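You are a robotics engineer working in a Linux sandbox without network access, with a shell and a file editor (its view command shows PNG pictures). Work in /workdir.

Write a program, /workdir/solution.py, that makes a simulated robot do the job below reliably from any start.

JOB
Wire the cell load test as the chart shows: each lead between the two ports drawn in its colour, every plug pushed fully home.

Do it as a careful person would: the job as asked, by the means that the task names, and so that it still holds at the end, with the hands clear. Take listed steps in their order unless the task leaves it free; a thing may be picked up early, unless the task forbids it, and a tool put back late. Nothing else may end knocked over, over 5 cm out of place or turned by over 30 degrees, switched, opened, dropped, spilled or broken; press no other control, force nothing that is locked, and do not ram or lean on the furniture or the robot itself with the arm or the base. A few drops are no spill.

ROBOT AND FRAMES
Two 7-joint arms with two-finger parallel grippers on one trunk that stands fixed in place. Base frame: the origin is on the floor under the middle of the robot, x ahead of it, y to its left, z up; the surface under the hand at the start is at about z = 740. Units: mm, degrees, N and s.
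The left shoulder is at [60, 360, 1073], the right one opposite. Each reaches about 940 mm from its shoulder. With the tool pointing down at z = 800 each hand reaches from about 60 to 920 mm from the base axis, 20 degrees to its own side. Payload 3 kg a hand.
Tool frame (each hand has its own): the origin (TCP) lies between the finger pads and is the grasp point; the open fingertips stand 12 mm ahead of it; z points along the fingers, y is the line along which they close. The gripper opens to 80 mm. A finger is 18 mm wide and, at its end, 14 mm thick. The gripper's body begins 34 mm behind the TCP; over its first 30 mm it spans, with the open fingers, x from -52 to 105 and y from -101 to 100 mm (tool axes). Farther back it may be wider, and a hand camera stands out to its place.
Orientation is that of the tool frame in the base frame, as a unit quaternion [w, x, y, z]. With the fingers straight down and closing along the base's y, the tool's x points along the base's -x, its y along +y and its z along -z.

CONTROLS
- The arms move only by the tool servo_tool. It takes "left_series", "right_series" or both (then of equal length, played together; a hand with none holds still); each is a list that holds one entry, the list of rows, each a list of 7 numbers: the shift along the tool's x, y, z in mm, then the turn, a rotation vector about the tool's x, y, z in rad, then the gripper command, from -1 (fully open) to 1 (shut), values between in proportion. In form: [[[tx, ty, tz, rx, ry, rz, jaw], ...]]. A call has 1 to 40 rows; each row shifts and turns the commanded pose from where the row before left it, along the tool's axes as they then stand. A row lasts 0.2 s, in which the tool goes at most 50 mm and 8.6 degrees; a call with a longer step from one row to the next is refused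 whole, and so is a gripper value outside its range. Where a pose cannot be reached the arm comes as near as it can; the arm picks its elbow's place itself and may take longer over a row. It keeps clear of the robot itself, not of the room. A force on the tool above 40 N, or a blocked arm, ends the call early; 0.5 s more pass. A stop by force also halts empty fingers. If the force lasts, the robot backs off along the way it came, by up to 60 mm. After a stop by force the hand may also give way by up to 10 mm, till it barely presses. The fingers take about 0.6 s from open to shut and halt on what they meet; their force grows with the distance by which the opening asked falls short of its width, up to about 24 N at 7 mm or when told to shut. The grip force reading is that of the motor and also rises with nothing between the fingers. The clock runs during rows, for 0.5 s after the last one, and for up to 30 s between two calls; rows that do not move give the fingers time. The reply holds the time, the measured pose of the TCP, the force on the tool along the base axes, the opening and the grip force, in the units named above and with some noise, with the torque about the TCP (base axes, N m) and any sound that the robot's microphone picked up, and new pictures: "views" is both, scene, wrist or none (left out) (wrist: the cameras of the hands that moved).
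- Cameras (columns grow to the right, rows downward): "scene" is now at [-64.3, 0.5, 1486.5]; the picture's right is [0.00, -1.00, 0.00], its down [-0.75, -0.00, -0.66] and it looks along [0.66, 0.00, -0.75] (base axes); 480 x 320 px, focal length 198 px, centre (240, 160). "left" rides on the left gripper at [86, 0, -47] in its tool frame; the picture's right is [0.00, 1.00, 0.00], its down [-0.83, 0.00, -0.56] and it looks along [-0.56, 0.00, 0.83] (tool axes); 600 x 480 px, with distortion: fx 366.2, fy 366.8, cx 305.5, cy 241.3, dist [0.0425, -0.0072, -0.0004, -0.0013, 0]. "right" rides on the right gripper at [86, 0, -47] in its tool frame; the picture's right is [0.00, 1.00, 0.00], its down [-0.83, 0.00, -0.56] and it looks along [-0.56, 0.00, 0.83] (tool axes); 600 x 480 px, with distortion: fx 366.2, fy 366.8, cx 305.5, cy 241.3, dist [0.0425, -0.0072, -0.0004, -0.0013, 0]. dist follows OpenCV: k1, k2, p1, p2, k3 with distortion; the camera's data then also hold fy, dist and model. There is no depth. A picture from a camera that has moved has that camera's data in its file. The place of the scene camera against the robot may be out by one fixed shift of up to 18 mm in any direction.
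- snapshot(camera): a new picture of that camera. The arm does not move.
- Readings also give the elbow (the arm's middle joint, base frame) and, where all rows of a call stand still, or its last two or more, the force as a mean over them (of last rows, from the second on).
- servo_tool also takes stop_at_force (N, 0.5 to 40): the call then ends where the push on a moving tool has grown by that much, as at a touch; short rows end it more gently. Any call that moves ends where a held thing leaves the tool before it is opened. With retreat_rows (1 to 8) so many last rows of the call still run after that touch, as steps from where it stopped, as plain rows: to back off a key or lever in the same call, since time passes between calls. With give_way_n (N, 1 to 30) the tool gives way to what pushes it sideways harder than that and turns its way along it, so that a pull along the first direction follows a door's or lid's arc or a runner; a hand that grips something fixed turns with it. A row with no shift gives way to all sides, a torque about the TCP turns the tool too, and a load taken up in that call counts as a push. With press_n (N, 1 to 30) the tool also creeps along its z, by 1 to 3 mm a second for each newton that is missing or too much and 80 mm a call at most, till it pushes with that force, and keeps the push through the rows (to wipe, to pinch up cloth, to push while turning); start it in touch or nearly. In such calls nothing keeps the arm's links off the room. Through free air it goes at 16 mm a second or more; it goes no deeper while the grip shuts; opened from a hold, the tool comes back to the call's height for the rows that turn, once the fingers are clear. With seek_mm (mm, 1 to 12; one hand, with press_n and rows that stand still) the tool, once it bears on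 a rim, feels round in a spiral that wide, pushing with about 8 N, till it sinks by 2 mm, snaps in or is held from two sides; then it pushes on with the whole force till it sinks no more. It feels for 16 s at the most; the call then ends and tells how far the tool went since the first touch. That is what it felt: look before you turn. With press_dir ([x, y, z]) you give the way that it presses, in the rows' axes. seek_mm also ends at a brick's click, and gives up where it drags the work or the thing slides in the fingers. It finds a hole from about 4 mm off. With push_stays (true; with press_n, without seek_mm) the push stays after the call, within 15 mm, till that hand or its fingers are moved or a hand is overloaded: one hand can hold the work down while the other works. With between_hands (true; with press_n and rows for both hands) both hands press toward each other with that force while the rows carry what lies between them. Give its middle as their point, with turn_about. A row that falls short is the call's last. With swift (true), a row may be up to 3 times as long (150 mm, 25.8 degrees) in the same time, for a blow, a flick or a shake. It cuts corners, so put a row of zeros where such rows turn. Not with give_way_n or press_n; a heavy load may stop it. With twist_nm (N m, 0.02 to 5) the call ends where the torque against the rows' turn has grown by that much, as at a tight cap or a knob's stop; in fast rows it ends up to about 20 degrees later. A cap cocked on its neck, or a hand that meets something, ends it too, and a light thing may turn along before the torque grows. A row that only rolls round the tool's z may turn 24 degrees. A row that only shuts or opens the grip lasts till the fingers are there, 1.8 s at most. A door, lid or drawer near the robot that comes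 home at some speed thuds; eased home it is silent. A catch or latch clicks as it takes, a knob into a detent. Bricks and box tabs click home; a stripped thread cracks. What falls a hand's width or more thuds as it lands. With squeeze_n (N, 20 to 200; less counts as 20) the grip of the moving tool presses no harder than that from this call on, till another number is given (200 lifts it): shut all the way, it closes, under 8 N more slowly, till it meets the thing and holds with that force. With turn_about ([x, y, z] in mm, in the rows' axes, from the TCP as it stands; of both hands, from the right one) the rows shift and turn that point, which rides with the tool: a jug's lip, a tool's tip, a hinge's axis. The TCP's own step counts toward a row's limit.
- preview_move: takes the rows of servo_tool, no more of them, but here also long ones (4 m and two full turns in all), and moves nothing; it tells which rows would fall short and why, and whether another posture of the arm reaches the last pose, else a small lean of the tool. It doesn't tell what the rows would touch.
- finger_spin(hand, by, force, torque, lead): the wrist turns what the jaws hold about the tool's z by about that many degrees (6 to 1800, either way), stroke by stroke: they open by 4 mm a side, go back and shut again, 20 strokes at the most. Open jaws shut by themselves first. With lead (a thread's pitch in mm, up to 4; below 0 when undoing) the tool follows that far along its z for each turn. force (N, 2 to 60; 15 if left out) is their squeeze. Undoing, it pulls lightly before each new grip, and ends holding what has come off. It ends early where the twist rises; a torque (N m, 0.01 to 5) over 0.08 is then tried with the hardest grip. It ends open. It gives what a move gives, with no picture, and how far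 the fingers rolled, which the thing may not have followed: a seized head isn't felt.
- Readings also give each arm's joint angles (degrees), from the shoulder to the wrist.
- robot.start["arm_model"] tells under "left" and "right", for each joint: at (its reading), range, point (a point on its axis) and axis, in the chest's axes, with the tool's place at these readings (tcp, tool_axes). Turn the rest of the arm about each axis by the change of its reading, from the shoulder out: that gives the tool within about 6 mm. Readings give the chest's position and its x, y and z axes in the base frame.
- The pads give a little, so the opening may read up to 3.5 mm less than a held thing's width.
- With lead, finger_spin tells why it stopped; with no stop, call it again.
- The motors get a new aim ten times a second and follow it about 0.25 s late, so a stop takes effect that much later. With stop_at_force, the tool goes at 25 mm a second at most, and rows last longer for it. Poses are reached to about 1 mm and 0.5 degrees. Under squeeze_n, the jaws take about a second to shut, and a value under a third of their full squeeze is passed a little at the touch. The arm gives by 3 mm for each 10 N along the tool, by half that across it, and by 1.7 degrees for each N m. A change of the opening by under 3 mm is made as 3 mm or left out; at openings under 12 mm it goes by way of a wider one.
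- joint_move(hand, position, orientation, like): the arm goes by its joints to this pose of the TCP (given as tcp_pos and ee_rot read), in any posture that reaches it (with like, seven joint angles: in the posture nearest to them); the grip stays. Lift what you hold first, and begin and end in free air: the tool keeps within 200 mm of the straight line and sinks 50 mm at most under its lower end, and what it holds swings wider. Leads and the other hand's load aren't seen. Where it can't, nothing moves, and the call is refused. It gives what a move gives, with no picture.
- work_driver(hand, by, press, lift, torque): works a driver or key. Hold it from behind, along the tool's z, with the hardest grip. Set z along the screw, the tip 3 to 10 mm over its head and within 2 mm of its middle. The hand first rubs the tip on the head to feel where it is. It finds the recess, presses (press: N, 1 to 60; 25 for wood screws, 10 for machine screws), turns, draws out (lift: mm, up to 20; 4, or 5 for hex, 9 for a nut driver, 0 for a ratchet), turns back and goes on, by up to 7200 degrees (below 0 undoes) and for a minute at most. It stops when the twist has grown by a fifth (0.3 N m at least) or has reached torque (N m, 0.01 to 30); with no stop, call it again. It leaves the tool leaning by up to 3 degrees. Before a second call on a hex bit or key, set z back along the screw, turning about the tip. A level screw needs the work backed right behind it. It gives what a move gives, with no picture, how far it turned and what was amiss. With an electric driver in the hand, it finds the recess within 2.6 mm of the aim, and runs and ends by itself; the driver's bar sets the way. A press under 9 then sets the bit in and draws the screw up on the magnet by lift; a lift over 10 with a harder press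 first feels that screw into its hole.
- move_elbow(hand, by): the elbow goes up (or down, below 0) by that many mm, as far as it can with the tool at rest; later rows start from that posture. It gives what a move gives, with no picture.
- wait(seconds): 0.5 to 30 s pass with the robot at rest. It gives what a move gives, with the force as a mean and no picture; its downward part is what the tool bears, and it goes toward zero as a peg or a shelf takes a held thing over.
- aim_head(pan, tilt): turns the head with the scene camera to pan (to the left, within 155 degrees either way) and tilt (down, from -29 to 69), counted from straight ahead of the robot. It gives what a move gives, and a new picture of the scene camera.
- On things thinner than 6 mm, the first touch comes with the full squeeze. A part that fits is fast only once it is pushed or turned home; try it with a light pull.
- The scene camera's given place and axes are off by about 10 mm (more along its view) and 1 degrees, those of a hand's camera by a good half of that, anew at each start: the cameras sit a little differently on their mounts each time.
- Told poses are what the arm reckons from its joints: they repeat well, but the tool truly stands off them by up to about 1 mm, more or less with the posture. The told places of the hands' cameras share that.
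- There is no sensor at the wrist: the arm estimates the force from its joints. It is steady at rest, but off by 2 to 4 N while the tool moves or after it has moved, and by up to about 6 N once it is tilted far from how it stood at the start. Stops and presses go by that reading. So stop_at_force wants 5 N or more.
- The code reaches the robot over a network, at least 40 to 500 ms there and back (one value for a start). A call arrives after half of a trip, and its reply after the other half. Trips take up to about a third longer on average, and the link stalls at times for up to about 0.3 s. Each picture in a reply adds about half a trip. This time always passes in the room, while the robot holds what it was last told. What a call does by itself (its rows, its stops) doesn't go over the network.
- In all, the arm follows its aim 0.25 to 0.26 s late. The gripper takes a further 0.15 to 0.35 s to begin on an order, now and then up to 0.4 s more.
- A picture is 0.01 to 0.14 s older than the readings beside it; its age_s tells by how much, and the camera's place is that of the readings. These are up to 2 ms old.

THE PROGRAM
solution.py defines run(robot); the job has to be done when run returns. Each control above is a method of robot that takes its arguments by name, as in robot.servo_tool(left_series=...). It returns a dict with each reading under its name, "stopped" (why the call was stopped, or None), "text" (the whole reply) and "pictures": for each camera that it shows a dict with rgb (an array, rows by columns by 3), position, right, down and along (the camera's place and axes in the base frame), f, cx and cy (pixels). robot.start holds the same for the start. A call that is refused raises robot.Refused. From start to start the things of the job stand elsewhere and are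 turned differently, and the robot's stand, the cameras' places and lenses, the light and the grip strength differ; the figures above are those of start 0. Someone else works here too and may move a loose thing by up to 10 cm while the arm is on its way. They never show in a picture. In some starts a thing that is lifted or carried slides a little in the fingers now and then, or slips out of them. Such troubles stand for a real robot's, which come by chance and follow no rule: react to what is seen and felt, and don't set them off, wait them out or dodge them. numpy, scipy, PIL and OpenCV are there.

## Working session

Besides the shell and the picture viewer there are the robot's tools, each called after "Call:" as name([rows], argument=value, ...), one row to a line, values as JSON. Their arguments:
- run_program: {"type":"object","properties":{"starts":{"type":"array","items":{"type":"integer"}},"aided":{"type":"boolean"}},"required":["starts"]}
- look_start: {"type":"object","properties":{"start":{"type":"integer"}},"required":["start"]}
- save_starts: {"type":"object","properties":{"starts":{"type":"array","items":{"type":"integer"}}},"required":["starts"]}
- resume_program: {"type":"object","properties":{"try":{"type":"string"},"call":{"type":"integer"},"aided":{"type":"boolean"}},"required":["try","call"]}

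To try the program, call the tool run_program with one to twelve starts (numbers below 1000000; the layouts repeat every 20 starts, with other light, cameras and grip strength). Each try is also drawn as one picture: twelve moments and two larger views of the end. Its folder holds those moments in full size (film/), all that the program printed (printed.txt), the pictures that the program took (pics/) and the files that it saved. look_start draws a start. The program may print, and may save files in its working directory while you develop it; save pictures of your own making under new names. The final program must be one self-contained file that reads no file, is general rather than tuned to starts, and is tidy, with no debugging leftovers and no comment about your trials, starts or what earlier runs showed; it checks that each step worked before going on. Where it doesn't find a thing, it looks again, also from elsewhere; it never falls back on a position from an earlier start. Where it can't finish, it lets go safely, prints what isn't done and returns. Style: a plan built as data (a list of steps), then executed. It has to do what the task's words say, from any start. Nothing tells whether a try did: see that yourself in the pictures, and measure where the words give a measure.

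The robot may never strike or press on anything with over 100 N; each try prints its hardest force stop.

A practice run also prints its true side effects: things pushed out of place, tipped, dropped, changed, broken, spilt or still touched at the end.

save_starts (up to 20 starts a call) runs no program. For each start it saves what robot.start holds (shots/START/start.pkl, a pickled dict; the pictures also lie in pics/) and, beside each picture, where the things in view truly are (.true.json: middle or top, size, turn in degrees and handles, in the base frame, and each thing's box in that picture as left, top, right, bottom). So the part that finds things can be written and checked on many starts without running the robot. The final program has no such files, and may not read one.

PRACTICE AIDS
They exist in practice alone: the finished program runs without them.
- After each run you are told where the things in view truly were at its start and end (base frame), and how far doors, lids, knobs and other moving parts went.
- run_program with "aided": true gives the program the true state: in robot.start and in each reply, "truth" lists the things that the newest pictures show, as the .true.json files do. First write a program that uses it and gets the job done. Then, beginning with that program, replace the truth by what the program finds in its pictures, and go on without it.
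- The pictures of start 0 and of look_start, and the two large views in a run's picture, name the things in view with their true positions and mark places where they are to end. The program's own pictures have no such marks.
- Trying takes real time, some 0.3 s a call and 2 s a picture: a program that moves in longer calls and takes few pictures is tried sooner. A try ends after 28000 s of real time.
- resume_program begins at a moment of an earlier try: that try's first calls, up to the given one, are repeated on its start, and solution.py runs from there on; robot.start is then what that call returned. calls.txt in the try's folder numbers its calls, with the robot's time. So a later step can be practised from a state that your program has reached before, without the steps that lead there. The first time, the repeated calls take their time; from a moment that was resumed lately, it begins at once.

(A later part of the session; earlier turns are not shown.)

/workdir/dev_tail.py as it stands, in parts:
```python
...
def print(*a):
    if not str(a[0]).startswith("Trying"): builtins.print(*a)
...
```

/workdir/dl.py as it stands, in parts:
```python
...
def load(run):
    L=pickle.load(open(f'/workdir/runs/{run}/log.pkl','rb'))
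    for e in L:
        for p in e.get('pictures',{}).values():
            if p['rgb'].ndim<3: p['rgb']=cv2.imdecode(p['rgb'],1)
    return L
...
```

```bash
cd /workdir && cat src/d_z_plan.py src/f_job.py
```

```text
# ---------------------------------------------------------------- planning

SLACK_REACH = 310.0     # two plugs of a lead can be this far apart without dragging each other
RUN_UP = 35.0           # a plug is drawn forward this far as it is laid down, to straighten the cord
TOW_HEIGHT = 440.0      # a lead that is lifted this high by one plug hangs free


@dataclass
class Step:
    """One thing to do: the Job's method of that name, called with these arguments."""
    action: str
    arguments: tuple = ()
    colour: str = ""
    cost: float = 0.0


def haul_cost(plug, goal, partner):
    """What it costs to take a plug to a goal (or an array of goals), given where the lead's other plug is."""
    cost = length(goal.centre - plug.centre) / 1500.0 + np.abs(goal.yaw - plug.yaw) / 900.0
    if partner is None:
        return cost
    bend = cord_curve(plug, partner)[10]
    start = bearing(plug.centre - bend)
    swing, to_partner = (wrap(bearing(other.centre - bend) - start) for other in (goal, partner))
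    passes_partner = (swing * to_partner > 0) & (np.abs(swing) > abs(to_partner))
    return cost + 0.8 * passes_partner + np.maximum(length(goal.centre - partner.centre) - SLACK_REACH, 0.0) / 120.0


def resting_poses(plug, partner):
    """Poses in which a plug will stay put, with the cord's line and a cost for each.

    The cord is springy; it rests as two straight legs and a bend, curving the way that it does now.
    """
    bend = cord_curve(plug, partner)[10]
    way = np.sign(np.cross(plug.centre - bend, partner.centre - bend)[2]) or 1.0
    swing, leg, radius, angle = (axis.ravel()[:, None] for axis in np.meshgrid(
        np.arange(-72.0, 72.1, 8.0), np.arange(60.0, 211.0, 15.0), (27.0, 38.0), np.arange(60.0, 191.0, 10.0)))
    along = np.linspace(0.0, CORD_LENGTH, 35)
    arc = radius * np.radians(angle)
    yaws = partner.yaw + 180.0 + swing * ramp(along, 0.0, 40.0) + way * angle * np.clip((along - leg) / arc, 0.0, 1.0)
    cords = at_height(partner.point(SLEEVE_END), LYING_Z) + np.cumsum(heading(yaws[:, 1:]) * along[1], axis=1)
    spots = Plug(plug.colour, cords[:, -1] - SLEEVE_END * heading(yaws[:, -1]), yaws[:, -1])
    cost = (np.abs(swing) / 150.0 + 2.0 * ramp(CORD_LENGTH - leg - arc, 70.0, 20.0))[:, 0]
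    unforced = length(cords[:, len(along) // 2] - at_height(bend, LYING_Z)) - 0.55 * length(spots.centre - plug.centre)
    return spots, cords[:, 1::2], cost + np.maximum(unforced, 0.0) / 40.0


class Planner:
    """Orders the work so that leads do not get wound together.

    Upper leads go first, and a plug is drawn out from under other cords before it is lifted.
    """

    def __init__(self, table, tried):
        self.table, self.bench, self.tried = table, table.bench, tried
        self.unfinished = [colour for colour in COLOURS if table.loose[colour] or self.begun(colour)]
        self.loops = {colour: table.loop_clearance(colour) for colour in COLOURS}
        loose = [plug for colour in self.unfinished for plug in table.loose[colour]]
        self.crossings = {plug: table.crossings(plug) for plug in loose}
        self.towing_hands = {plug: table.towing_hand(plug) for plug in table.plugs()}
        self.grasps = {plug: find_grasps(table, self.bench, plug, table.others(plug), table.setbacks) for plug in loose}
        self.direct = {(plug, socket): [grasp for grasp in self.grasps[plug] if grasp.can_insert(self.bench, socket)]
                       for plug in loose for socket in table.free_sockets(plug.colour)}
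        self.draws, self.trapped = {}, set()
        for plug in loose:
            loops = [self.loops[colour] for colour in self.fences(plug)]
            loose_crossings = [(place, colour) for place, colour, _ in self.crossings[plug] if table.loose[colour]]
            places = [place for place, colour, on_top in self.crossings[plug]
                      if on_top and self.begun(plug.colour) and colour in table.finished()
                      and (place < 70.0 or table.far_apart(colour, plug.colour))]
            self.draws[plug] = find_draw(table, plug, loops, max(places, default=-DRAW_MARGIN), loose_crossings)
            if self.draws[plug] is None and all(grasp.clutter.sum() >= 1.0 for grasp in self.grasps[plug]):
                self.draws[plug] = find_draw(table, plug, [], -DRAW_MARGIN, loose_crossings)
            if (places or self.inside(plug, self.fences(plug), 4.0)) and tried["tow", plug.colour] < 2:
                self.trapped.add(plug)

    def begun(self, colour):
        return len(self.table.free_sockets(colour)) == 1

    def fences(self, plug):
        """The finished leads whose loops a plug must leave before its lead is begun: all that it does not lie on."""
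        met = {(colour, on_top) for _, colour, on_top in self.crossings[plug]}
        return [colour for colour in self.table.finished()
                if not self.begun(plug.colour) and ((colour, True) in met or (colour, False) not in met)]

    def inside(self, plug, colours, margin):
        """Whether a plug lies within the loop of one of these leads."""
        return any(self.table.at(self.loops[colour], plug.point(-8.0)) < margin for colour in colours)

    def side(self, colour):
        """1 for a lead that belongs on the left of the bench, -1 for one on the right."""
        return -np.sign(SOCKET_OFFSETS[list(self.table.sockets(colour))].mean())

    def steps_for(self, colour, gone):
        """The cheapest steps that finish a lead once these others are finished."""
        table, plugs = self.table, self.table.loose[colour]
        staying = np.array([other not in gone for other in COLOURS])

        def free(grasps):
            return any(grasp.clutter @ staying < 1.0 for grasp in grasps)

        def clear_up(plug):
            if self.draws[plug] is None or self.tried["draw", colour] > 6:
                return tow
            return [Step("draw", (plug,), colour, 1.0 + 2.0 * len(self.draws[plug].passes - gone))]

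        def upset(plug):
            """The cost of lifting a plug from under loose leads, which drags those along."""
            return sum(4.0 * ramp(place, 450.0, 0.0) for place, other, on_top in self.crossings[plug]
                       if on_top and other in self.unfinished and other not in gone and not self.begun(colour))

        def plug_ins(order, sockets):
            steps, partner = [], table.partner(order[0])
            for plug, socket in zip(order, sockets):
                goal, share = seated_plug(self.bench, socket), 1.0 if plug is order[0] else 0.5
                if not free(self.grasps[plug]):
                    ways = clear_up(plug) or [Step("shift", (plug, socket), colour, 7.0)]
                    steps.append(replace(ways[0], cost=share * ways[0].cost))
                elif not free(self.direct[plug, socket]):
                    steps.append(Step("shift", (plug, socket), colour, share))
                cost = float(haul_cost(plug, goal, partner)) + upset(plug) * (plug is order[0])
                steps.append(Step("plug_in", (plug, socket), colour, cost))
                partner = goal
            return steps

        handles = [plug for plug in table.seated.values() if plug.colour == colour] or sorted(
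            (plug for plug in plugs if free(self.grasps[plug])),
            key=lambda plug: not free([grasp for grasp in self.grasps[plug] if grasp.hand == self.towing_hands[plug]]))
        tow = [Step("tow", (plug,), colour, 4.5) for plug in handles[:1]]
        stubborn = self.tried["miss", colour] >= 2 or self.tried["shift", colour] >= 4
        first = list(tow) if colour in table.missing() or stubborn else []
        for plug in plugs:
            if plug in self.trapped:
                first += clear_up(plug)
            if self.inside(plug, gone, 10.0):
                boxed_in = 2.0 * ramp(self.bench.out(plug.centre), 80.0, 55.0)
                first.append(Step("draw", (plug,), colour, (plug not in self.trapped) + boxed_in))
        options = [plug_ins(order, sockets) for order in permutations(plugs) if order
                   for sockets in permutations(table.free_sockets(colour), len(plugs))]
        return first + min(options, key=lambda steps: sum(step.cost for step in steps), default=[])

    def plan(self):
        """The cheapest list of steps that finishes all leads in sight; awkward steps are better left for later."""
        for colour in sorted(self.table.linked(), key=lambda colour: (self.tried["unlink", colour], self.side(colour))):
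            if self.tried["unlink", colour] < 2:
                return [Step("unlink", (self.table.sockets(colour)[int(self.side(colour) < 0)],), colour)]
        steps_for = cache(self.steps_for)

        def steps_in(order):
            return [step for index, colour in enumerate(order) for step in steps_for(colour, frozenset(order[:index]))]

        def cost(order):
            waiting = sum(2.0 * index for index, colour in enumerate(order) if self.begun(colour))
            return waiting + sum(step.cost * (1.0 + 0.3 / (1 + index)) for index, step in enumerate(steps_in(order)))

        return steps_in(min(permutations(self.unfinished), key=cost))

    def choose_spot(self, plug, socket, grasp):
        """Where to lay a plug: with room round it and within reach of its socket."""
        table, bench = self.table, self.bench
        partner, goal = table.partner(plug), seated_plug(bench, socket)
        if partner is None:
            partner = Plug(plug.colour, plug.point(0.0, 50.0), plug.yaw)
        spots, cords, cost = resting_poses(plug, partner)
        room = table.clearance([colour for colour in COLOURS if colour != plug.colour])
        unfinished = table.clearance([colour for colour in self.unfinished if colour != plug.colour])
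        strangers = np.array([other.centre for colour in COLOURS if colour != plug.colour
                              for other in table.loose[colour]] + [goal.centre + 1e3 * UP])
        ends = [seated_plug(bench, other).centre for other in table.free_sockets(plug.colour)]

        def room_at(*places):
            return np.min([table.at(room, spots.point(along)) for along in places], axis=0)

        cost += length(spots.centre - plug.centre) / 1500.0 + 2.0 * ramp(length(spots.centre - plug.centre), 25.0, 10.0)
        cost += 2.0 * ramp(room_at(-14.0, 0.0, 14.0), 24.0, 4.0) + 0.7 * ramp(room_at(-26.0, 28.0, 42.0), 12.0, 2.0)
        cost += 2.0 * ramp(length(spots.centre - partner.centre), 55.0, 35.0)
        cost += sum(np.maximum(length(spots.centre - end) - SLACK_REACH + 60.0, 0.0) for end in ends) / 400.0
        cost += ramp(bench.out(spots.centre), 250.0, 300.0) + ramp(bench.out(spots.centre), 110.0, 70.0)
        cost += 1.5 * ramp(length(cords[:, :, None] - strangers).min(1), 40.0, 15.0).sum(1)
        cost += 0.15 * ramp(table.at(unfinished, cords), 12.0, 4.0).sum(1)
        cost += bench.off_mat(cords).max(1) / 80.0 + ramp(bench.out(cords[:, 3:]).min(1), 60.0, 20.0)
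        cost += ramp(np.abs(bench.left(cords)).max(1), MAT_LEFT, MAT_LEFT + 40.0)
        inside = ((np.abs(bench.left(spots.centre)) < MAT_LEFT - 15.0)
                  & (np.abs(bench.out(spots.centre) - 185.0) < 120.0))

        best, detour = (np.inf, None), 3.0 * max(self.tried["shift", plug.colour], 1)
        for index in np.flatnonzero(inside)[cost[inside].argsort()]:
            spot = Plug(plug.colour, spots.centre[index], wrap(spots.yaw[index]))
            if cost[index] >= best[0]:
                break
            if grasp.reaches(bench, spot) and grasp.reaches(bench, replace(spot, centre=spot.point(-RUN_UP))):
                direct = any(all(can_pose(bench, hand, pose.centre + 10.0 * UP, pose.yaw, 6.0) for pose in (spot, goal))
                             for hand in HANDS)
                best = min(best, (cost[index] + detour * (not direct), spot), key=lambda entry: entry[0])
        if best[1] is None:
            raise Trouble(f"no place to lay the {plug.colour} plug")
        return best[1]

    def choose_tow(self, plug, grasp):
        """Where to lift a lead and where to lay the held plug then, so that it lies along the mat's free front."""
        bench, side, options = self.bench, SIDE[grasp.hand], []
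        room = self.table.clearance([colour for colour in COLOURS if colour != plug.colour])
        for left, out in product(side * np.arange(90.0, 211.0, 20.0), (210.0, 235.0)):
            foot = bench.place(out + 20.0, left, LYING_Z)
            spot = Plug(plug.colour, bench.place(out, left - 310.0 * side, LYING_Z), bench.yaw - 85.0 * side)
            if grasp.reaches(bench, spot):
                line = np.linspace(foot + 50.0 * bench.inward, spot.point(PIN_END), 12)
                options.append((ramp(self.table.at(room, line), 40.0, 5.0).sum() - abs(left) / 100.0, foot, spot))
        if not options:
            raise Trouble(f"no place to lay the {plug.colour} lead")
        return min(options, key=lambda option: option[0])[1:]


# ---------------------------------------------------------------- doing the job

MOST_MOVES = 60
BODY_WIDTH, CORD_WIDTH = (10.0, 12.8), (0.8, 7.5)      # what the opening reads when they are held
APPROACH = 27.0
PANEL_TOUCH = 11.5          # with the tool this close to a panel, the fingers may be touching it
DROOPS = (0.0, 12.0)        # a plug lies flat, or on its pin when the cord lifts its tail
UNHOOKING_TURNS = (0.0, 0.0, 60.0, -60.0, 110.0, -110.0, 0.0, 60.0, -60.0, 0.0)
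HIGHEST_CARRY = 220.0
CLEAR_Z = TABLE_Z + 170.0

# Views of the socket row for a camera's calibration: offset to the hand's side, distance, yaw, tilt.
CALIBRATION_VIEWS = ((170, 230, 0, 30), (120, 190, -35, 12), (60, 170, 0, 0), (120, 190, 35, 12),
                     (40, 220, 0, 30), (170, 160, 0, 5), (100, 190, -20, 30), (100, 190, 20, 0))
# Views of the mat: the point looked at (out, to the hand's side), distance, tilt.
SURVEY_VIEWS = ((140, 135, 360, -20), (210, 190, 330, -30), (90, 140, 280, -8))


def nearest_hand(point):
    return min(HANDS, key=lambda hand: stretch(hand, point, FINGERS_DOWN))


class Job:
    """The steps that a plan is made of."""

    def __init__(self, robot):
        self.rig = Rig(robot)
        self.bench = None
        self.rows = {}              # the socket row as each hand meets it
        self.wiring = None          # the chart's colour for each socket
        self.plugged = set()        # sockets that are taken to hold their plug, until a survey shows otherwise
        self.home = set()           # those of them whose plug is fully in
        self.tried = Counter()
        self.setbacks = []          # where grasps have failed
        self.planner = None

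    def do(self, step):
        self.tried[step.action, step.colour] += 1
        getattr(self, step.action)(*step.arguments)

    # -- getting ready

    def locate_bench(self):
        """Finds the socket row roughly, for each hand by its own camera as far as that sees it."""
        rig, best = self.rig, {hand: (None, 0.0) for hand in HANDS}
< truncated lines 261-379 >
... plug.colour], self.tried["shift", plug.colour]
        self.forget_setbacks(plug)

    def pick_up(self, plug, first, suits):
        """Takes a plug after a last close look, by the best grasp that suits; gives that grasp."""
        rig, hand = self.rig, first.hand
        self.park(OTHER[hand])
        rig.set_opening(hand, first.opening)
        rig.move(hand, (at_height(first.jaws.centre, HOVER_Z), first.axes), rest=1)
        scene = Scene(rig.look(hand), self.bench)
        found = scene.locate(plug)
        if found is None:
            self.setbacks.append(plug)
            raise Trouble(f"the {plug.colour} plug is not where it was seen")
        grasps = find_grasps(scene, self.bench, found, self.planner.table.others(plug), self.setbacks)
        usable = (grasp for grasp in grasps if grasp.hand == hand and grasp.clutter.sum() < 1.3 and suits(grasp))
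        grasp = next(usable, first)
        self.setbacks.append(grasp.jaws)
        if grasp is first and length(found.centre - plug.centre) > 4.0:
            raise Trouble(f"no room for the fingers at the {plug.colour} plug")
        rig.set_opening(hand, grasp.opening)
        self.reach_down(hand, grasp.jaws.centre, grasp.axes)
        rig.grip(hand, 0.0)
        if not self.holding(hand):
            raise Trouble(f"the fingers did not close on the {plug.colour} plug alone")
        back = hooked_length(scene, found)
        if back:
            rig.move(hand, (grasp.jaws.point(-back) + 3.0 * UP, grasp.axes), step=10.0, stop_at_force=9.0)
        return grasp

    def take_seated(self, socket, hand=None):
        """Takes hold of a plug in its socket, with this hand if it reaches; gives the grasp."""
        if hand is None or stretch(hand, self.bench.sockets[socket], attitude(self.bench.yaw, 6.0)) > LONGEST_STRETCH:
            hand = nearest_hand(self.bench.sockets[socket])
        home = seated_plug(self.rows[hand], socket, self.wiring[socket])
        along = (-7.0, -12.0, -3.0)[self.tried["take", socket] % 3]
        self.tried["take", socket] += 1
        jaws = replace(home, centre=home.point(along) + (GRASP_Z - LYING_Z) * UP)
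        grasp = Grasp(hand, jaws, along, 6.0, 0.0, 21.0, np.zeros(len(COLOURS)), 0.0)
        self.park(OTHER[hand])
        self.rig.set_opening(hand, grasp.opening)
        self.rig.move(hand, (at_height(jaws.centre, HOVER_Z + 20.0), grasp.axes))
        self.reach_down(hand, jaws.centre, grasp.axes)
        if self.rig.grip(hand, 0.0) < BODY_WIDTH[0]:
            self.plugged.discard(socket)
        if not self.holding(hand):
            raise Trouble(f"no hold on the plug in {SOCKET_NAMES[socket]}")
        return grasp

    def pull_out(self, socket, hand=None):
        """Unplugs a plug and keeps hold of it; gives the grasp."""
        grasp = self.take_seated(socket, hand)
        self.home.discard(socket)
        free = grasp.jaws.point(-APPROACH), self.rig.pose(grasp.hand)[1]
        if not self.rig.move(grasp.hand, free, step=5.0, stop_at_force=25.0) or not self.holding(grasp.hand):
            raise Trouble(f"the plug in {SOCKET_NAMES[socket]} does not come out")
        self.plugged.discard(socket)
        return grasp

    def carry(self, grasp, goal, partner):
        """Takes the held plug to above a goal, so high that its cord clears the others; False if held back."""
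        rig, hand = self.rig, grasp.hand
        here, there, yaw = rig.pose(hand)[0], grasp.place(goal), rig.yaw(hand)
        path = [(at_height(here, max(here[2], HOVER_Z - 15.0)), yaw)]
        highest = np.clip(0.9 * length(there - here), 80.0, HIGHEST_CARRY)
        for part in (0.08, 0.3, 0.5, 0.7, 0.88):
            place = here + part * (there - here)
            span = length((place - partner.centre)[:2]) if partner else 0.0
            height = np.clip(np.sqrt(max(SLACK_REACH ** 2 - span ** 2, 0.0)), 80.0, highest)
            path.append((at_height(place, TABLE_Z + height), yaw + part * (goal.yaw - yaw)))
        path += [(at_height(there, HOVER_Z - 5.0), goal.yaw), (there + 12.0 * UP, goal.yaw)]
        poses = [(place, attitude(yaw, grasp.tilt)) for place, yaw in path]
        done = rig.move(hand, *poses, step=30.0, stop_at_force=9.0)
        if not self.holding(hand):
            raise Trouble(f"the {grasp.jaws.colour} plug slipped out")
        return done and rig.miss(hand, path[-1][0]) < 4.0

    def lay_down(self, grasp, spot, roll=0.0):
        place, axes = grasp.place(spot), attitude(spot.yaw, grasp.tilt, roll)
        path = [(place + lift * UP, axes) for lift in (14.0, 0.5)]
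        self.rig.move(grasp.hand, *path, step=5.0, rest=1, stop_at_force=8.0)
        self.let_go(grasp.hand)

    def haul(self, grasp, goal, partner):
        """Carries the held plug to a goal, or else back to where it lay."""
        if not self.carry(grasp, goal, partner):
            start = replace(grasp.jaws, centre=at_height(grasp.jaws.point(-grasp.along), LYING_Z))
            self.carry(grasp, start, partner)
            self.lay_down(grasp, start, grasp.roll)
            self.setbacks.append(grasp.jaws)
            raise Trouble(f"the {start.colour} lead was held back")

    def put_away(self, grasp, spot, partner):
        """Lays the held plug on a spot, with its cord straight behind it."""
        self.haul(grasp, replace(spot, centre=spot.point(-RUN_UP) + 4.0 * UP), partner)
        self.lay_down(grasp, spot)

    def press(self, hand, force, rows, **options):
        """Pushes the held plug toward the panel; True if it was heard to snap home."""
        self.rig.press(hand, self.bench.inward, force, rows, **options)
        return "snap" in self.rig.heard

    def finish_push(self, hand):
        """If the fingers have come up against the panel, takes the plug farther back and pushes again."""
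        rig = self.rig
        if self.rows[hand].out(rig.pose(hand)[0]) < PANEL_TOUCH:
            rig.grip(hand, 17.0)
            here, axes = rig.pose(hand)
            rig.move(hand, (here - 9.0 * self.bench.inward, axes), step=5.0, stop_at_force=15.0)
            rig.grip(hand, 0.0)
            if self.holding(hand):
                self.press(hand, 22.0, 4)

    def insert(self, grasp, socket, droop):
        """Pushes the held plug into a socket, allowing for a pin that droops; False if it missed and came back."""
        rig, hand = self.rig, grasp.hand
        home = seated_plug(self.rows[hand], socket)
        axes, pivot = attitude(home.yaw, grasp.tilt + droop), home.point(BODY_HALF - 3.0)
        place = pivot + axes @ attitude(home.yaw, grasp.tilt).T @ (grasp.place(home) - pivot)
        before = place - APPROACH * self.bench.inward
        rig.move(hand, (before, axes), step=6.0, rest=1, stop_at_force=9.0)
        rig.heard = ""
        rig.move(hand, (place, axes), step=4.0, stop_at_force=12.0)
        snapped = "snap" in rig.heard or self.press(hand, 24.0, 4, seek_mm=5.0)
        if snapped:
            self.press(hand, 22.0, 4)
        elif (place - rig.pose(hand)[0]) @ self.bench.inward < 9.0:
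            snapped = self.press(hand, 30.0, 10)
        if snapped:
            self.finish_push(hand)
            return True
        rig.grip(hand, 0.0)
        return not (rig.move(hand, (before, axes), step=6.0, stop_at_force=20.0) and self.holding(hand))

    # -- the moves

    def draw(self, plug):
        """Slides a plug along the mat by its cord, out from under loops and into the open."""
        rig, draw = self.rig, self.planner.draws[plug]
        hand, hold, end = draw.hand, draw.hold, draw.end
        axes = attitude(hold.yaw)
        self.setbacks.append(hold)
        self.park(OTHER[hand])
        rig.set_opening(hand, CORD_OPENING)
        rig.move(hand, (at_height(hold.centre, HOVER_Z), axes), rest=1)
        hold = Scene(rig.look(hand), self.bench).locate_cord(hold)
        if hold is None:
            raise Trouble(f"the {plug.colour} cord is not where it was seen")
        self.reach_down(hand, hold.centre, axes)
        rig.grip(hand, 0.0)
        if not self.holding(hand, CORD_WIDTH):
            raise Trouble(f"the fingers did not close on the {plug.colour} cord")
        path = [(hold.centre + part * (end - hold.centre) + lift * UP, axes)
                for part, lift in ((0.1, 8.0), (0.3, 20.0), (1.0, 20.0))]
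        if not rig.move(hand, *path, step=20.0, stop_at_force=9.0):
            rig.move(hand, ((rig.pose(hand)[0] + path[0][0]) / 2, axes), step=20.0, stop_at_force=15.0)
            raise Trouble(f"the {plug.colour} lead was held back")
        self.forget_setbacks(plug)
        self.let_go(hand)

    def shift(self, plug, socket):
        """Lays a plug elsewhere on the mat."""
        grasps = self.planner.grasps[plug]
        if not grasps:
            self.setbacks.append(plug)
            raise Trouble(f"the {plug.colour} plug is out of reach")
        first = next((grasp for grasp in grasps if grasp.clutter.sum() < 1.0), grasps[0])
        spot = self.planner.choose_spot(plug, socket, first)
        grasp = self.pick_up(plug, first, lambda grasp: grasp.reaches(self.bench, spot))
        self.put_away(grasp, spot, self.planner.table.partner(plug))
        self.forget_setbacks(plug)

    def plug_in(self, plug, socket):
        """Takes a plug to its socket and pushes it in; one that misses is laid down again."""
        partner = self.planner.table.partner(plug)
        first = next(grasp for grasp in self.planner.direct[plug, socket] if grasp.clutter.sum() < 1.0)
        grasp = self.pick_up(plug, first, lambda grasp: grasp.can_insert(self.bench, socket))
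        home = seated_plug(self.rows[grasp.hand], socket)
        self.haul(grasp, replace(home, centre=home.point(-APPROACH)), partner)
        self.plugged.add(socket)
        if not any(self.insert(grasp, socket, droop) for droop in DROOPS):
            self.tried["miss", plug.colour] += 1
            self.put_away(grasp, self.planner.choose_spot(plug, socket, grasp), partner)
            self.plugged.discard(socket)
            raise Trouble(f"the {plug.colour} plug did not snap into {SOCKET_NAMES[socket]}")
        del self.tried["push", socket]
        self.start_afresh(plug)
        self.let_go(grasp.hand)
        if "snap" in self.rig.heard and "pop" not in self.rig.heard:
            self.home.add(socket)

    def push_home(self, socket):
        """Takes a plug that may stand out of its socket afresh and pushes it in."""
        self.tried["push", socket] += 1
        hand = self.take_seated(socket).hand
        self.press(hand, 30.0, 10)
        self.let_go(hand)
        self.home.add(socket)

    def unlink(self, socket):
        """Frees a lead that is caught up: unplugs this end, and draws the lead through by the other if that is in."""
        seated, ends = self.planner.table.seated, self.planner.table.sockets(self.wiring[socket])
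        other = next((seated[end] for end in ends if end != socket and end in seated), None)
        if other is not None:
            grasp, home = self.pull_out(socket), seated_plug(self.bench, socket)
            self.lay_down(grasp, replace(home, centre=at_height(home.point(-60.0), LYING_Z)))
        self.tow(other or seated[socket])

    def tow(self, plug):
        """Draws a lead out into the open by one plug, when its other one is hidden, hemmed in or under a loop."""
        rig, planner = self.rig, self.planner
        socket = next((socket for socket, seated in planner.table.seated.items() if seated is plug), None)
        hand = planner.towing_hands[plug]
        if socket is None:
            first = min(planner.grasps[plug], key=lambda grasp: (grasp.clutter.sum() >= 1.0, grasp.hand != hand))
            grasp = self.pick_up(plug, first, lambda grasp: True)
        else:
            grasp = self.pull_out(socket, hand)
        foot, spot = planner.choose_tow(plug, grasp)
        here, yaw, away = rig.pose(grasp.hand)[0], rig.yaw(grasp.hand), self.bench.yaw - 140.0 * SIDE[grasp.hand]
        # The pin keeps pointing away from the pull, so that the cord is not kinked behind the plug.
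        path = [(at_height(here + part * (foot - here), TABLE_Z + height), attitude(yaw + part * (away - yaw), tilt))
                for part, height, tilt in ((0.0, 80.0, grasp.tilt), (0.5, 110.0, grasp.tilt), (1.0, 140.0, 15.0),
                                           (1.0, TOW_HEIGHT, 45.0))]
        rig.move(grasp.hand, *path, step=30.0, stop_at_force=12.0)
        self.start_afresh(plug)
        above = grasp.place(spot) + 50.0 * UP, attitude(spot.yaw, grasp.tilt)
        if not rig.move(grasp.hand, above, step=30.0, stop_at_force=9.0):
            spot = replace(spot, centre=at_height(rig.pose(grasp.hand)[0], LYING_Z), yaw=rig.yaw(grasp.hand))
        self.lay_down(grasp, spot)

    # -- the whole

    def next_steps(self):
        """The plan for what is left to do, from a fresh look."""
        self.survey()
        moves = self.planner.plan()
        if not moves:
            self.inspect()
        for socket in self.plugged - self.home:
            if self.tried["push", socket] < 2:
                moves.insert(0, Step("push_home", (socket,), self.wiring[socket]))
            elif self.tried["unlink", self.wiring[socket]] < 3:
                moves.insert(0, Step("unlink", (socket,), self.wiring[socket]))
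        return moves

    def wire(self):
        """Does the first step of the plan and plans anew, since every move shifts other leads a little."""
        for _ in range(MOST_MOVES):
            steps = self.next_steps()
            if not steps:
                return
            try:
                self.do(steps[0])
            except Trouble as trouble:
                print(f"Trying again: {trouble}.")
                self.hands_up()
        raise Trouble("too many moves were needed")

    def hands_up(self):
        """Sets down whatever is held and lifts the hands clear."""
        for hand in HANDS:
            (here, axes), shut = self.rig.pose(hand), self.rig.jaw[hand] == 1.0
            if shut and self.rig.opening(hand) > CORD_WIDTH[0] and here[2] > HOVER_Z - 30.0:
                self.rig.move(hand, (at_height(here, GRASP_Z + 5.0), axes), step=10.0, stop_at_force=8.0)
            if shut or here[2] < CLEAR_Z - 10.0:
                self.let_go(hand)

    def withdraw(self):
        self.hands_up()
        for hand in sorted(HANDS, key=lambda hand: self.rig.pose(hand)[0][2]):
            self.park(hand)


PLAN = [Step("locate_bench"), Step("calibrate", ("right",)), Step("calibrate", ("left",)),
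        Step("study_chart"), Step("wire")]


def run(robot):
    job = Job(robot)
    for steps in (PLAN, [Step("withdraw")]):
        try:
            for step in steps:
                job.do(step)
        except (Trouble, robot.Refused) as trouble:
            print(f"Stopped: {trouble}.")
    undone = [name for socket, name in enumerate(SOCKET_NAMES) if socket not in job.home]
    print(f"Not done: {', '.join(undone)}." if undone else "All ten plugs are home as the chart shows.")
```

```bash
cd /workdir && cat > t50.py <<'E'
import pickle,sys,numpy as np
np.set_printoptions(precision=1,suppress=True,linewidth=200)
for a in sys.argv[1:]:
    run,n0,n1=a.split(':'); L=pickle.load(open(f'runs/{run}/log.pkl','rb')); L=[e for e in L if e['tag']!='table']
    print(a)
    for i,e in enumerate(L):
        if int(n0)<=e['n']<=int(n1) and e['ctl']!='snapshot':
            h='left'
            print(e['n'],e['tag'][:8],np.array(e[h+'_tcp_pos']),np.array(e[h+'_ee_rot']).round(2).tolist(),e.get(h+'_joint angles'),e.get(h+'_elbow'),(e['stopped'] or '')[-150:])
E
python3 t50.py 038_start149:130:156 038_start129:138:170; python3 -c "
import pickle
L=pickle.load(open('/workdir/runs/038_start149/log.pkl','rb'))
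print([e for e in L if e.get('n')==142][0].keys())
"; cat dev_tail.py
```

```text
038_start149:130:156
130 survey [ 512.6  196.5 1015.8] [-0.17, 0.0, 0.98, 0.0] [-17.2, 4.1, 35.5, 120.4, 3.9, 75.4, 17.0] [160.1, 341.1, 1383.1] 
133 do [ 512.4  197.  1015.9] [-0.17, 0.0, 0.98, 0.0] [-17.3, 3.9, 35.4, 120.5, 3.9, 75.4, 17.0] [159.0, 340.9, 1384.1] 
134 do [359.2 230.5 820.1] [0.0, -0.54, 0.84, -0.0] [-19.0, 0.4, 42.0, 168.9, -1.2, 10.7, 88.8] [138.1, 329.1, 1389.1] 
136 reach_do [357.2 232.7 782.9] [-0.0, -0.53, 0.85, 0.0] [-6.3, 11.7, 18.8, 164.8, -40.3, 5.8, 116.5] [203.1, 349.0, 1367.0] 
137 reach_do [356.2 231.9 752.7] [0.0, -0.53, 0.85, 0.0] [18.2, 18.8, -4.9, 162.7, -42.1, -2.1, 119.9] [233.0, 310.9, 1346.1] 
138 do [356.2 232.  752.8] [0.0, -0.54, 0.84, 0.0] [18.4, 18.8, -5.0, 162.8, -41.5, -2.1, 119.9] [231.9, 310.0, 1346.0] 
139 do [269.  248.9 772.4] [0.0, -0.53, 0.85, -0.0] [69.9, 13.1, -18.9, 168.0, 97.5, 4.2, 18.3] [136.0, 229.9, 1363.1] 
140 let_go [268.9 249.1 772.5] [0.0, -0.53, 0.85, -0.0] [69.9, 13.1, -18.9, 168.0, 97.6, 4.2, 18.2] [136.0, 229.9, 1363.1] 
141 let_go [269.  249.4 905.7] [0.0, -0.53, 0.85, -0.0] [-91.8, 10.9, 125.8, 154.6, 163.6, -32.7, -67.3] [126.0, 374.1, 1391.9] 
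142 survey [270.8 248.8 905.8] [-0.0, -0.53, 0.85, -0.0] [-90.9, 10.9, 124.6, 154.3, 163.7, -32.6, -68.6] [128.0, 374.9, 1391.9] 
143 survey [270.9 248.9 905.7] [0.0, -0.53, 0.85, -0.0] [-90.9, 10.9, 124.5, 154.3, 163.7, -32.6, -68.6] [128.0, 374.9, 1391.9] 
146 survey [273.8 249.1 905.9] [0.0, -0.52, 0.85, -0.0] [-90.2, 10.5, 123.2, 153.8, 164.1, -32.6, -70.0] [129.1, 374.0, 1392.0] 
147 survey [273.8 248.9 905.9] [-0.0, -0.52, 0.85, -0.0] [-90.1, 10.5, 123.2, 153.8, 164.1, -32.6, -70.0] [129.1, 374.0, 1392.0] 
150 survey [284.6 247.2 905.1] [-0.0, -0.5, 0.86, -0.01] [-83.9, 9.7, 115.5, 151.9, 164.9, -32.6, -75.2] [136.0, 371.2, 1390.0] 
151 survey [284.2 247.3 905. ] [-0.0, -0.5, 0.86, -0.01] [-84.1, 9.8, 115.7, 152.0, 164.8, -32.6, -75.0] [136.0, 371.2, 1390.0] 
154 pick_up [284.1 246.8 905.1] [-0.0, -0.5, 0.86, -0.01] [-84.0, 9.8, 115.6, 152.0, 164.8, -32.6, -75.0] [136.0, 371.2, 1390.0] 
155 pick_up [426.6 166.4 819.2] [0.0, 0.11, 0.99, -0.0] [14.1, 30.5, 18.0, 119.0, 163.1, -32.8, -148.7] [275.1, 279.9, 1306.0] 
038_start129:138:170
138 survey [541.3 203.3 933.1] [-0.07, 0.0, 1.0, 0.0] [-13.1, 9.2, 30.8, 129.0, -3.1, 51.0, 19.8] [187.0, 346.1, 1374.0] 
139 survey [541.5 203.7 933.2] [-0.07, 0.0, 1.0, 0.0] [-13.1, 9.2, 30.7, 129.1, -3.0, 51.0, 19.7] [187.0, 346.1, 1374.0] 
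142 do [541.4 203.5 933.2] [-0.07, 0.0, 1.0, 0.0] [-13.1, 9.2, 30.7, 129.1, -3.0, 51.0, 19.7] [187.0, 346.1, 1374.0] 
143 do [371.9 262.7 820.1] [-0.0, 0.74, 0.67, -0.0] [-14.6, 0.5, 31.6, 168.6, -0.7, 11.2, -78.6] [140.8, 336.9, 1387.9] 
145 reach_do [369.7 263.2 782.6] [0.0, 0.74, 0.67, 0.0] [-6.3, 11.5, 13.4, 165.1, -39.3, 4.3, -50.3] [202.8, 357.0, 1367.1] 
146 reach_do [370.4 263.1 753. ] [-0.0, 0.74, 0.67, -0.0] [6.4, 19.1, -0.9, 161.3, -49.5, -0.4, -41.2] [239.9, 341.0, 1344.9] 
147 do [370.3 263.  753. ] [-0.0, 0.74, 0.67, -0.0] [6.4, 19.1, -0.9, 161.3, -49.5, -0.4, -41.2] [239.9, 341.0, 1344.9] 
148 do [278.5 270.8 773.4] [0.0, 0.74, 0.67, -0.0] [25.1, 14.1, -22.7, 165.8, -102.3, -5.6, 9.0] [209.9, 324.8, 1361.0]  row 7 (left hand): the force on the tool changed by as much as was asked; the commanded pose now lies on the row's line, as far along as the tool got
149 do [319.  268.6 766.8] [0.0, 0.74, 0.67, 0.0] [17.4, 14.9, -14.8, 166.4, -72.7, -4.0, -20.6] [218.0, 333.1, 1358.0] 
150 let_go [318.9 268.6 766.8] [0.0, 0.74, 0.67, 0.0] [17.4, 14.9, -14.9, 166.4, -72.7, -4.0, -20.6] [218.0, 333.1, 1358.0] 
151 let_go [319.2 267.6 795. ] [0.0, 0.74, 0.67, 0.0] [-14.2, 4.5, 21.0, 173.7, -42.5, 2.3, -47.1] [166.1, 356.1, 1382.0] 
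152 survey [319.3 267.6 795. ] [0.0, 0.74, 0.67, 0.0] [-14.2, 4.5, 21.0, 173.7, -42.5, 2.3, -47.2] [166.1, 356.1, 1382.0] 
153 survey [319.3 267.6 795. ] [0.0, 0.74, 0.67, 0.0] [-14.2, 4.5, 21.0, 173.7, -42.5, 2.3, -47.2] [166.1, 356.1, 1382.0] 
156 survey [319.3 267.6 795. ] [0.0, 0.74, 0.67, 0.0] [-14.2, 4.5, 21.0, 173.7, -42.5, 2.3, -47.2] [166.1, 356.1, 1382.0] 
157 survey [319.3 267.5 795. ] [0.0, 0.74, 0.67, 0.0] [-14.2, 4.5, 21.0, 173.7, -42.5, 2.3, -47.2] [166.1, 356.1, 1382.0] 
160 survey [541.3 203.  931.9] [-0.07, -0.0, 1.0, 0.0] [-28.3, 11.6, 46.2, 129.0, -7.5, 51.2, 23.2] [193.0, 364.0, 1370.9] 
161 survey [541.2 203.1 932. ] [-0.07, -0.0, 1.0, 0.0] [-28.3, 11.5, 46.2, 129.0, -7.4, 51.2, 23.1] [193.0, 364.0, 1370.9] 
164 do [541.1 203.5 932. ] [-0.07, -0.0, 1.0, 0.0] [-28.4, 11.5, 46.2, 129.0, -7.4, 51.2, 23.1] [193.0, 364.0, 1370.9] 
165 do [340.5 236.7 820.7] [0.0, 0.16, 0.99, 0.0] [-22.7, -3.0, 50.3, 172.0, 12.0, 10.1, -2.6] [118.2, 315.0, 1391.1] 
167 reach_do [340.8 235.7 782.9] [-0.0, 0.16, 0.99, -0.0] [-13.9, 11.7, 23.6, 165.9, -53.4, 5.7, 44.4] [202.0, 361.1, 1366.9] 
168 reach_do [339.7 236.2 752.4] [-0.0, 0.16, 0.99, 0.0] [-0.8, 20.0, 7.9, 159.6, -75.9, 2.7, 64.4] [245.0, 351.0, 1342.0] 
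169 do [339.9 236.1 752.4] [-0.0, 0.16, 0.99, -0.0] [-0.9, 20.0, 7.9, 159.6, -75.9, 2.7, 64.4] [245.0, 351.0, 1342.0] 
170 do [259.2 230.5 772.1] [-0.0, 0.16, 0.99, -0.0] [3.6, 12.6, 7.3, 167.7, -96.2, 1.6, 88.9] [207.8, 340.1, 1363.1] 
dict_keys(['stopped', 'time_s', 'left_tcp_pos', 'left_ee_rot', 'left_contact_force', 'left_torque', 'left_grip_width', 'left_grip_force', 'left_joint angles', 'left_elbow', 'left hand out of reach, approached as far as the arm can', 'right_tcp_pos', 'right_ee_rot', 'right_contact_force', 'right_torque', 'right_grip_width', 'right_grip_force', 'right_joint angles', 'right_elbow', "left joints allow a turn about the tool's z of", 'chest position', 'chest axes', 'head pan, tilt', 'pictures', 'tag', 'ctl', 'n'])

# ======== development harness
import pickle, os, time, traceback, builtins
np.set_printoptions(precision=1,suppress=True,linewidth=200)
TRACE=[]
def note(*a): TRACE.append(' '.join(str(x) for x in a))
class Spy:
    """records every reply"""
    def __init__(s,robot): s._r=robot; s.log=[]; s.start=robot.start; s.Refused=robot.Refused; s.tag=''; s.truth=robot.start.get('truth'); s.n=0
    def __getattr__(s,n):
        f=getattr(s._r,n)
        def g(**k):
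            r=f(**k); s.n+=1; e={a:b for a,b in r.items() if a!='text'}; e['tag']=s.tag; e['ctl']=n; e['n']=s.n
            if 'pictures' in e: e['pictures']={h:{**p,'rgb':cv2.imencode('.png',p['rgb'])[1]} for h,p in e['pictures'].items()}
            s.log.append(e)
            if r.get('truth'): s.truth=r['truth']
            if r.get('stopped') or r.get('heard'): note('     #',s.n,s.tag,(r.get('stopped') or '').split('): ')[-1][:40],'|',r.get('heard'))
            return r
        return g
    def save(s):
        pickle.dump(s.log,open('log.pkl','wb')); open('trace.txt','w').write('\n'.join(TRACE)+'\n')
SPY=[None]
def true_plugs():
    return [(t['name'].split()[0],np.array(t['centre'])-8.5*heading(t['yaw']+90),wrap(t['yaw']+90),t.get('tilt')) for t in (SPY[0].truth or []) if 'test plug' in t['name']]
def P(job,p): return f'{p.colour}({job.bench.out(p.centre):.0f},{job.bench.left(p.centre):.0f},{p.yaw:.0f})'
def wrapm(cls,name,before=None,after=None):
    f=getattr(cls,name)
    def g(self,*a,**k):
        old=SPY[0].tag; SPY[0].tag=name
        if before: before(self,*a,**k)
        try: r=f(self,*a,**k)
        except Trouble as t:
            if name=='do':
                note('   TROUBLE',t)
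                if sum('TROUBLE' in x for x in TRACE)>25: raise RuntimeError('too many troubles')
            raise
        finally: SPY[0].tag=old
        if after: after(self,r,*a,**k)
        return r
    setattr(cls,name,g)
def b_do(job,step):
    note(f'[{SPY[0].n} t={job.rig.reply["time_s"]:.0f}]',step.action,*[P(job,a) if isinstance(a,Plug) else a for a in step.arguments[:2]])
def a_survey(job,tb):
    px=lambda p:(float(job.bench.left(p)),float(job.bench.out(p)))
    SPY[0].log.append(dict(tag='table',n=SPY[0].n,mount=dict(job.rig.mount),bench=(job.bench.middle,job.bench.yaw),rows={h:(b.middle,b.yaw) for h,b in job.rows.items()},plugged=set(job.plugged),plugs=[(p.colour,p.centre,p.yaw,p.score) for p in tb.plugs()],setbacks=[(p.colour,p.centre,p.yaw) for p in job.setbacks]))
    if tb.missing(): note('   MISSING',tb.missing())
def a_next(job,steps): note('   plan',' '.join(f'{x.action[:2]}-{x.arguments[0].colour[:3] if isinstance(x.arguments[0],Plug) else x.arguments[0]}{x.arguments[1] if len(x.arguments)>1 else ""}' for x in steps))
def inhand(job,hand,colour,label):
    if not SPY[0].start.get('truth'): return
    old=SPY[0].tag; SPY[0].tag='inhand'; job.rig.look(hand); SPY[0].tag=old
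    pos,ax=job.rig.pose(hand); T=[t for t in true_plugs() if t[0]==colour]
    if T:
        t=min(T,key=lambda t:length(t[1]-pos)); y=job.rig.yaw(hand); d=t[1]-pos
        note('   ',label,'a,s,z',np.array([d@heading(y),d@heading(y+90),d[2]]),'yaw',round(wrap(t[2]-y),1),'tilt',t[3],'w',job.rig.opening(hand))
def a_pick(job,g,plug,first,suits):
    note('    grasp',g.hand[0],'along',g.along,'tilt',g.tilt,f'roll{g.roll:.0f}' if g.roll else '','clutter',round(float(g.clutter.sum()),1),'FIRST' if g is first else '',f'w{job.rig.opening(g.hand)}',f'back{job.rig.miss(g.hand,g.jaws.centre):.0f}' if job.rig.miss(g.hand,g.jaws.centre)>5 else '')
def a_carry(job,r,grasp,goal,partner):
    note('    carried',P(job,goal),r); inhand(job,grasp.hand,grasp.jaws.colour,'held')
def a_press(job,r,hand,force,rows,**k): note('    press',force,r,'out',round(float(job.rows[hand].out(job.rig.pose(hand)[0])),1))
def a_stands(sc,r,plug): note('    stands_out',plug.colour,r,[round(float((plug.centre-t[1])@heading(plug.yaw)),1) for t in true_plugs() if length(t[1]-plug.centre)<15])
def a_cal(job,r,hand): note('    mount',job.rig.mount[hand],job.rows[hand])
wrapm(Job,'do',b_do); wrapm(Job,'survey',None,a_survey); wrapm(Job,'next_steps',None,a_next); wrapm(Job,'pick_up',None,a_pick); wrapm(Job,'carry',None,a_carry)
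wrapm(Job,'press',None,a_press); wrapm(Job,'calibrate',None,a_cal)
for n_ in ('inspect','reach_down','let_go','lay_down','pick_up','plug_in'): wrapm(Job,n_)
_gap=gap_at_socket
def gap_at_socket(view,bench,socket):
    g=_gap(view,bench,socket); note('    stands_out',socket,round(float(g),1)); return g
def print(*a):
    if not str(a[0]).startswith("Trying"): builtins.print(*a)
real_run=run
def run(robot):
    SPY[0]=Spy(robot); t0=time.time()
    try: real_run(SPY[0])
    except Exception: note(traceback.format_exc()); print('CRASH',traceback.format_exc()[-150:])
    note('real',round(time.time()-t0)); SPY[0].save()
```

```bash
cd /workdir && sed -n 20,160p src/f_job.py
```

```text
def nearest_hand(point):
    return min(HANDS, key=lambda hand: stretch(hand, point, FINGERS_DOWN))


class Job:
    """The steps that a plan is made of."""

    def __init__(self, robot):
        self.rig = Rig(robot)
        self.bench = None
        self.rows = {}              # the socket row as each hand meets it
        self.wiring = None          # the chart's colour for each socket
        self.plugged = set()        # sockets that are taken to hold their plug, until a survey shows otherwise
        self.home = set()           # those of them whose plug is fully in
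        self.tried = Counter()
        self.setbacks = []          # where grasps have failed
        self.planner = None

    def do(self, step):
        self.tried[step.action, step.colour] += 1
        getattr(self, step.action)(*step.arguments)

    # -- getting ready

    def locate_bench(self):
        """Finds the socket row roughly, for each hand by its own camera as far as that sees it."""
        rig, best = self.rig, {hand: (None, 0.0) for hand in HANDS}
        for x, y in ((500.0, -35.0), (560.0, -120.0), (540.0, 60.0), (450.0, -35.0)):
            rig.move_both({hand: (np.array([x, y + 165.0 * SIDE[hand], 1060.0]), attitude()) for hand in HANDS})
            best = {hand: max(best[hand], find_bench(rig.look(hand)), key=lambda found: found[1]) for hand in HANDS}
            self.bench, score = max(best.values(), key=lambda found: found[1])
            if score > 6.5:
                break
        if score < 4.5:
            raise Trouble("the instruments were not found")
        for hand, (row, score) in best.items():
            self.rows[hand] = row if score > 4.5 and length(row.middle - self.bench.middle) < 35.0 else self.bench

    def park(self, hand):
        place = np.array([420.0, 430.0 * SIDE[hand], 1050.0])
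        if self.rig.miss(hand, place) > 10.0:
            self.rig.move(hand, (place, attitude()))

    def calibrate(self, hand):
        """Measures the camera's mount, and the socket row as this hand will meet it."""
        self.park(OTHER[hand])
        pictures = []
        for shift in (0.0, 45.0):
            for left, distance, yaw, tilt in CALIBRATION_VIEWS:
                target = self.bench.place(0.0, SIDE[hand] * (left + shift), SOCKET_Z)
                self.rig.move(hand, camera_pose(target, distance, self.bench.yaw + yaw, tilt), rest=1)
                pictures.append(self.rig.look(hand).picture)
            for guess in (self.rows[hand], self.bench):
                mount, row, misfit = fit_mount(pictures, guess)
                if misfit < 0.7:
                    self.rig.mount[hand], self.rows[hand], self.bench = mount, row, row
                    self.park(hand)
                    return
        raise Trouble(f"the {hand} camera could not be calibrated")

    def study_chart(self):
        """Reads the chart until two views agree."""
        readings = []
        for hand, distance, left in product(HANDS, (400.0, 360.0), (0.0, 30.0)):
            self.park(OTHER[hand])
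            target = self.bench.place(-190.0, SIDE[hand] * left, 900.0)
            self.rig.move(hand, camera_pose(target, distance, self.bench.yaw, 35.0), rest=1)
            reading = read_chart(self.rig.look(hand))
            if reading is not None and reading in readings:
                self.wiring = reading
                self.park(hand)
                return
            readings.append(reading)
        raise Trouble("the chart could not be read")

    # -- looking at the leads

    def survey(self):
        """Looks at the mat with both hands, and again from elsewhere while a plug is missing."""
        scenes = []
        for out, left, distance, tilt in SURVEY_VIEWS:
            for hand in sorted(HANDS, key=lambda hand: self.rig.pose(hand)[0][2]):
                target = self.bench.place(out, SIDE[hand] * left, TABLE_Z)
                self.rig.set_opening(hand, 80.0)
                self.rig.move(hand, camera_pose(target, distance, self.bench.yaw, tilt), rest=1)
            scenes += [Scene(self.rig.look(hand), self.bench) for hand in HANDS]
            table = Table(scenes, self.bench, self.wiring, self.plugged, self.setbacks)
            if not table.missing():
                break
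        self.plugged = set(table.seated)
        self.home &= self.plugged
        self.planner = Planner(table, self.tried)
        return table

    def inspect(self):
        """Looks closely at the plugs in their sockets, each time from another side; notes those that stand out."""
        yaw = self.bench.yaw + (0.0, 10.0, -10.0)[self.tried["inspect"] % 3]
        self.tried["inspect"] += 1
        for hand, pair in product(HANDS, range(0, len(SOCKET_NAMES), 2)):
            sockets = {pair, pair + 1} & self.plugged
            middle = self.rows[hand].sockets[pair:pair + 2].mean(0) - 20.0 * self.bench.inward
            if sockets and hand == nearest_hand(middle):
                self.park(OTHER[hand])
                self.rig.move(hand, camera_pose(middle, 160.0, yaw, 0.0), rest=1)
                view = self.rig.look(hand)
                self.home -= {socket for socket in sockets if gap_at_socket(view, self.rows[hand], socket)
                              > (1.5 if self.tried["push", socket] else 0.7)}

    # -- handling a plug

    def reach_down(self, hand, position, axes):
        """Lowers the open fingers onto a place, feeling for anything in the way."""
        rig, above = self.rig, (position + 30.0 * UP, axes)
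        rig.move(hand, above, step=25.0, rest=1)
        if rig.miss(hand, above[0]) > 3.0 or rig.turn_miss(hand, axes) > 3.0:
            raise Trouble("the hand does not get there")
        rig.move(hand, (position, axes), step=5.0, rest=1, stop_at_force=8.0)
        if rig.miss(hand, position) > 2.0:
            raise Trouble("something is in the way of the fingers")

    def let_go(self, hand):
        """Opens the fingers a little and lifts them clear; from a cord that has caught them they turn away slack."""
        rig, width, yaw = self.rig, 21.0, self.rig.yaw(hand)
        for attempt, turn in enumerate(UNHOOKING_TURNS):
            rig.grip(hand, width)
            here, axes = rig.pose(hand)
            if rig.move(hand, (at_height(here, max(here[2], CLEAR_Z)), axes), step=15.0, stop_at_force=11.0):
                return
            here = rig.pose(hand)[0]
            if attempt and here[2] > SOCKET_Z + 35.0:
                wound_round = rig.opening(hand) < width - 3.0
                width = 7.0 if wound_round else min(width + 9.0, 40.0)
                slack = here + 20.0 * unit(rig.force(hand) - 0.5 * UP)
                slack[2] = max(slack[2], SOCKET_Z + 27.0)
                turned = attitude(np.clip(yaw + turn, *YAW_RANGE[hand]))
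                rig.move(hand, (slack, axes), (slack, turned), step=15.0, stop_at_force=11.0)
        raise Trouble(f"a cord holds the {hand} hand")

    def holding(self, hand, widths=BODY_WIDTH):
        return widths[0] < self.rig.opening(hand) < widths[1]
```

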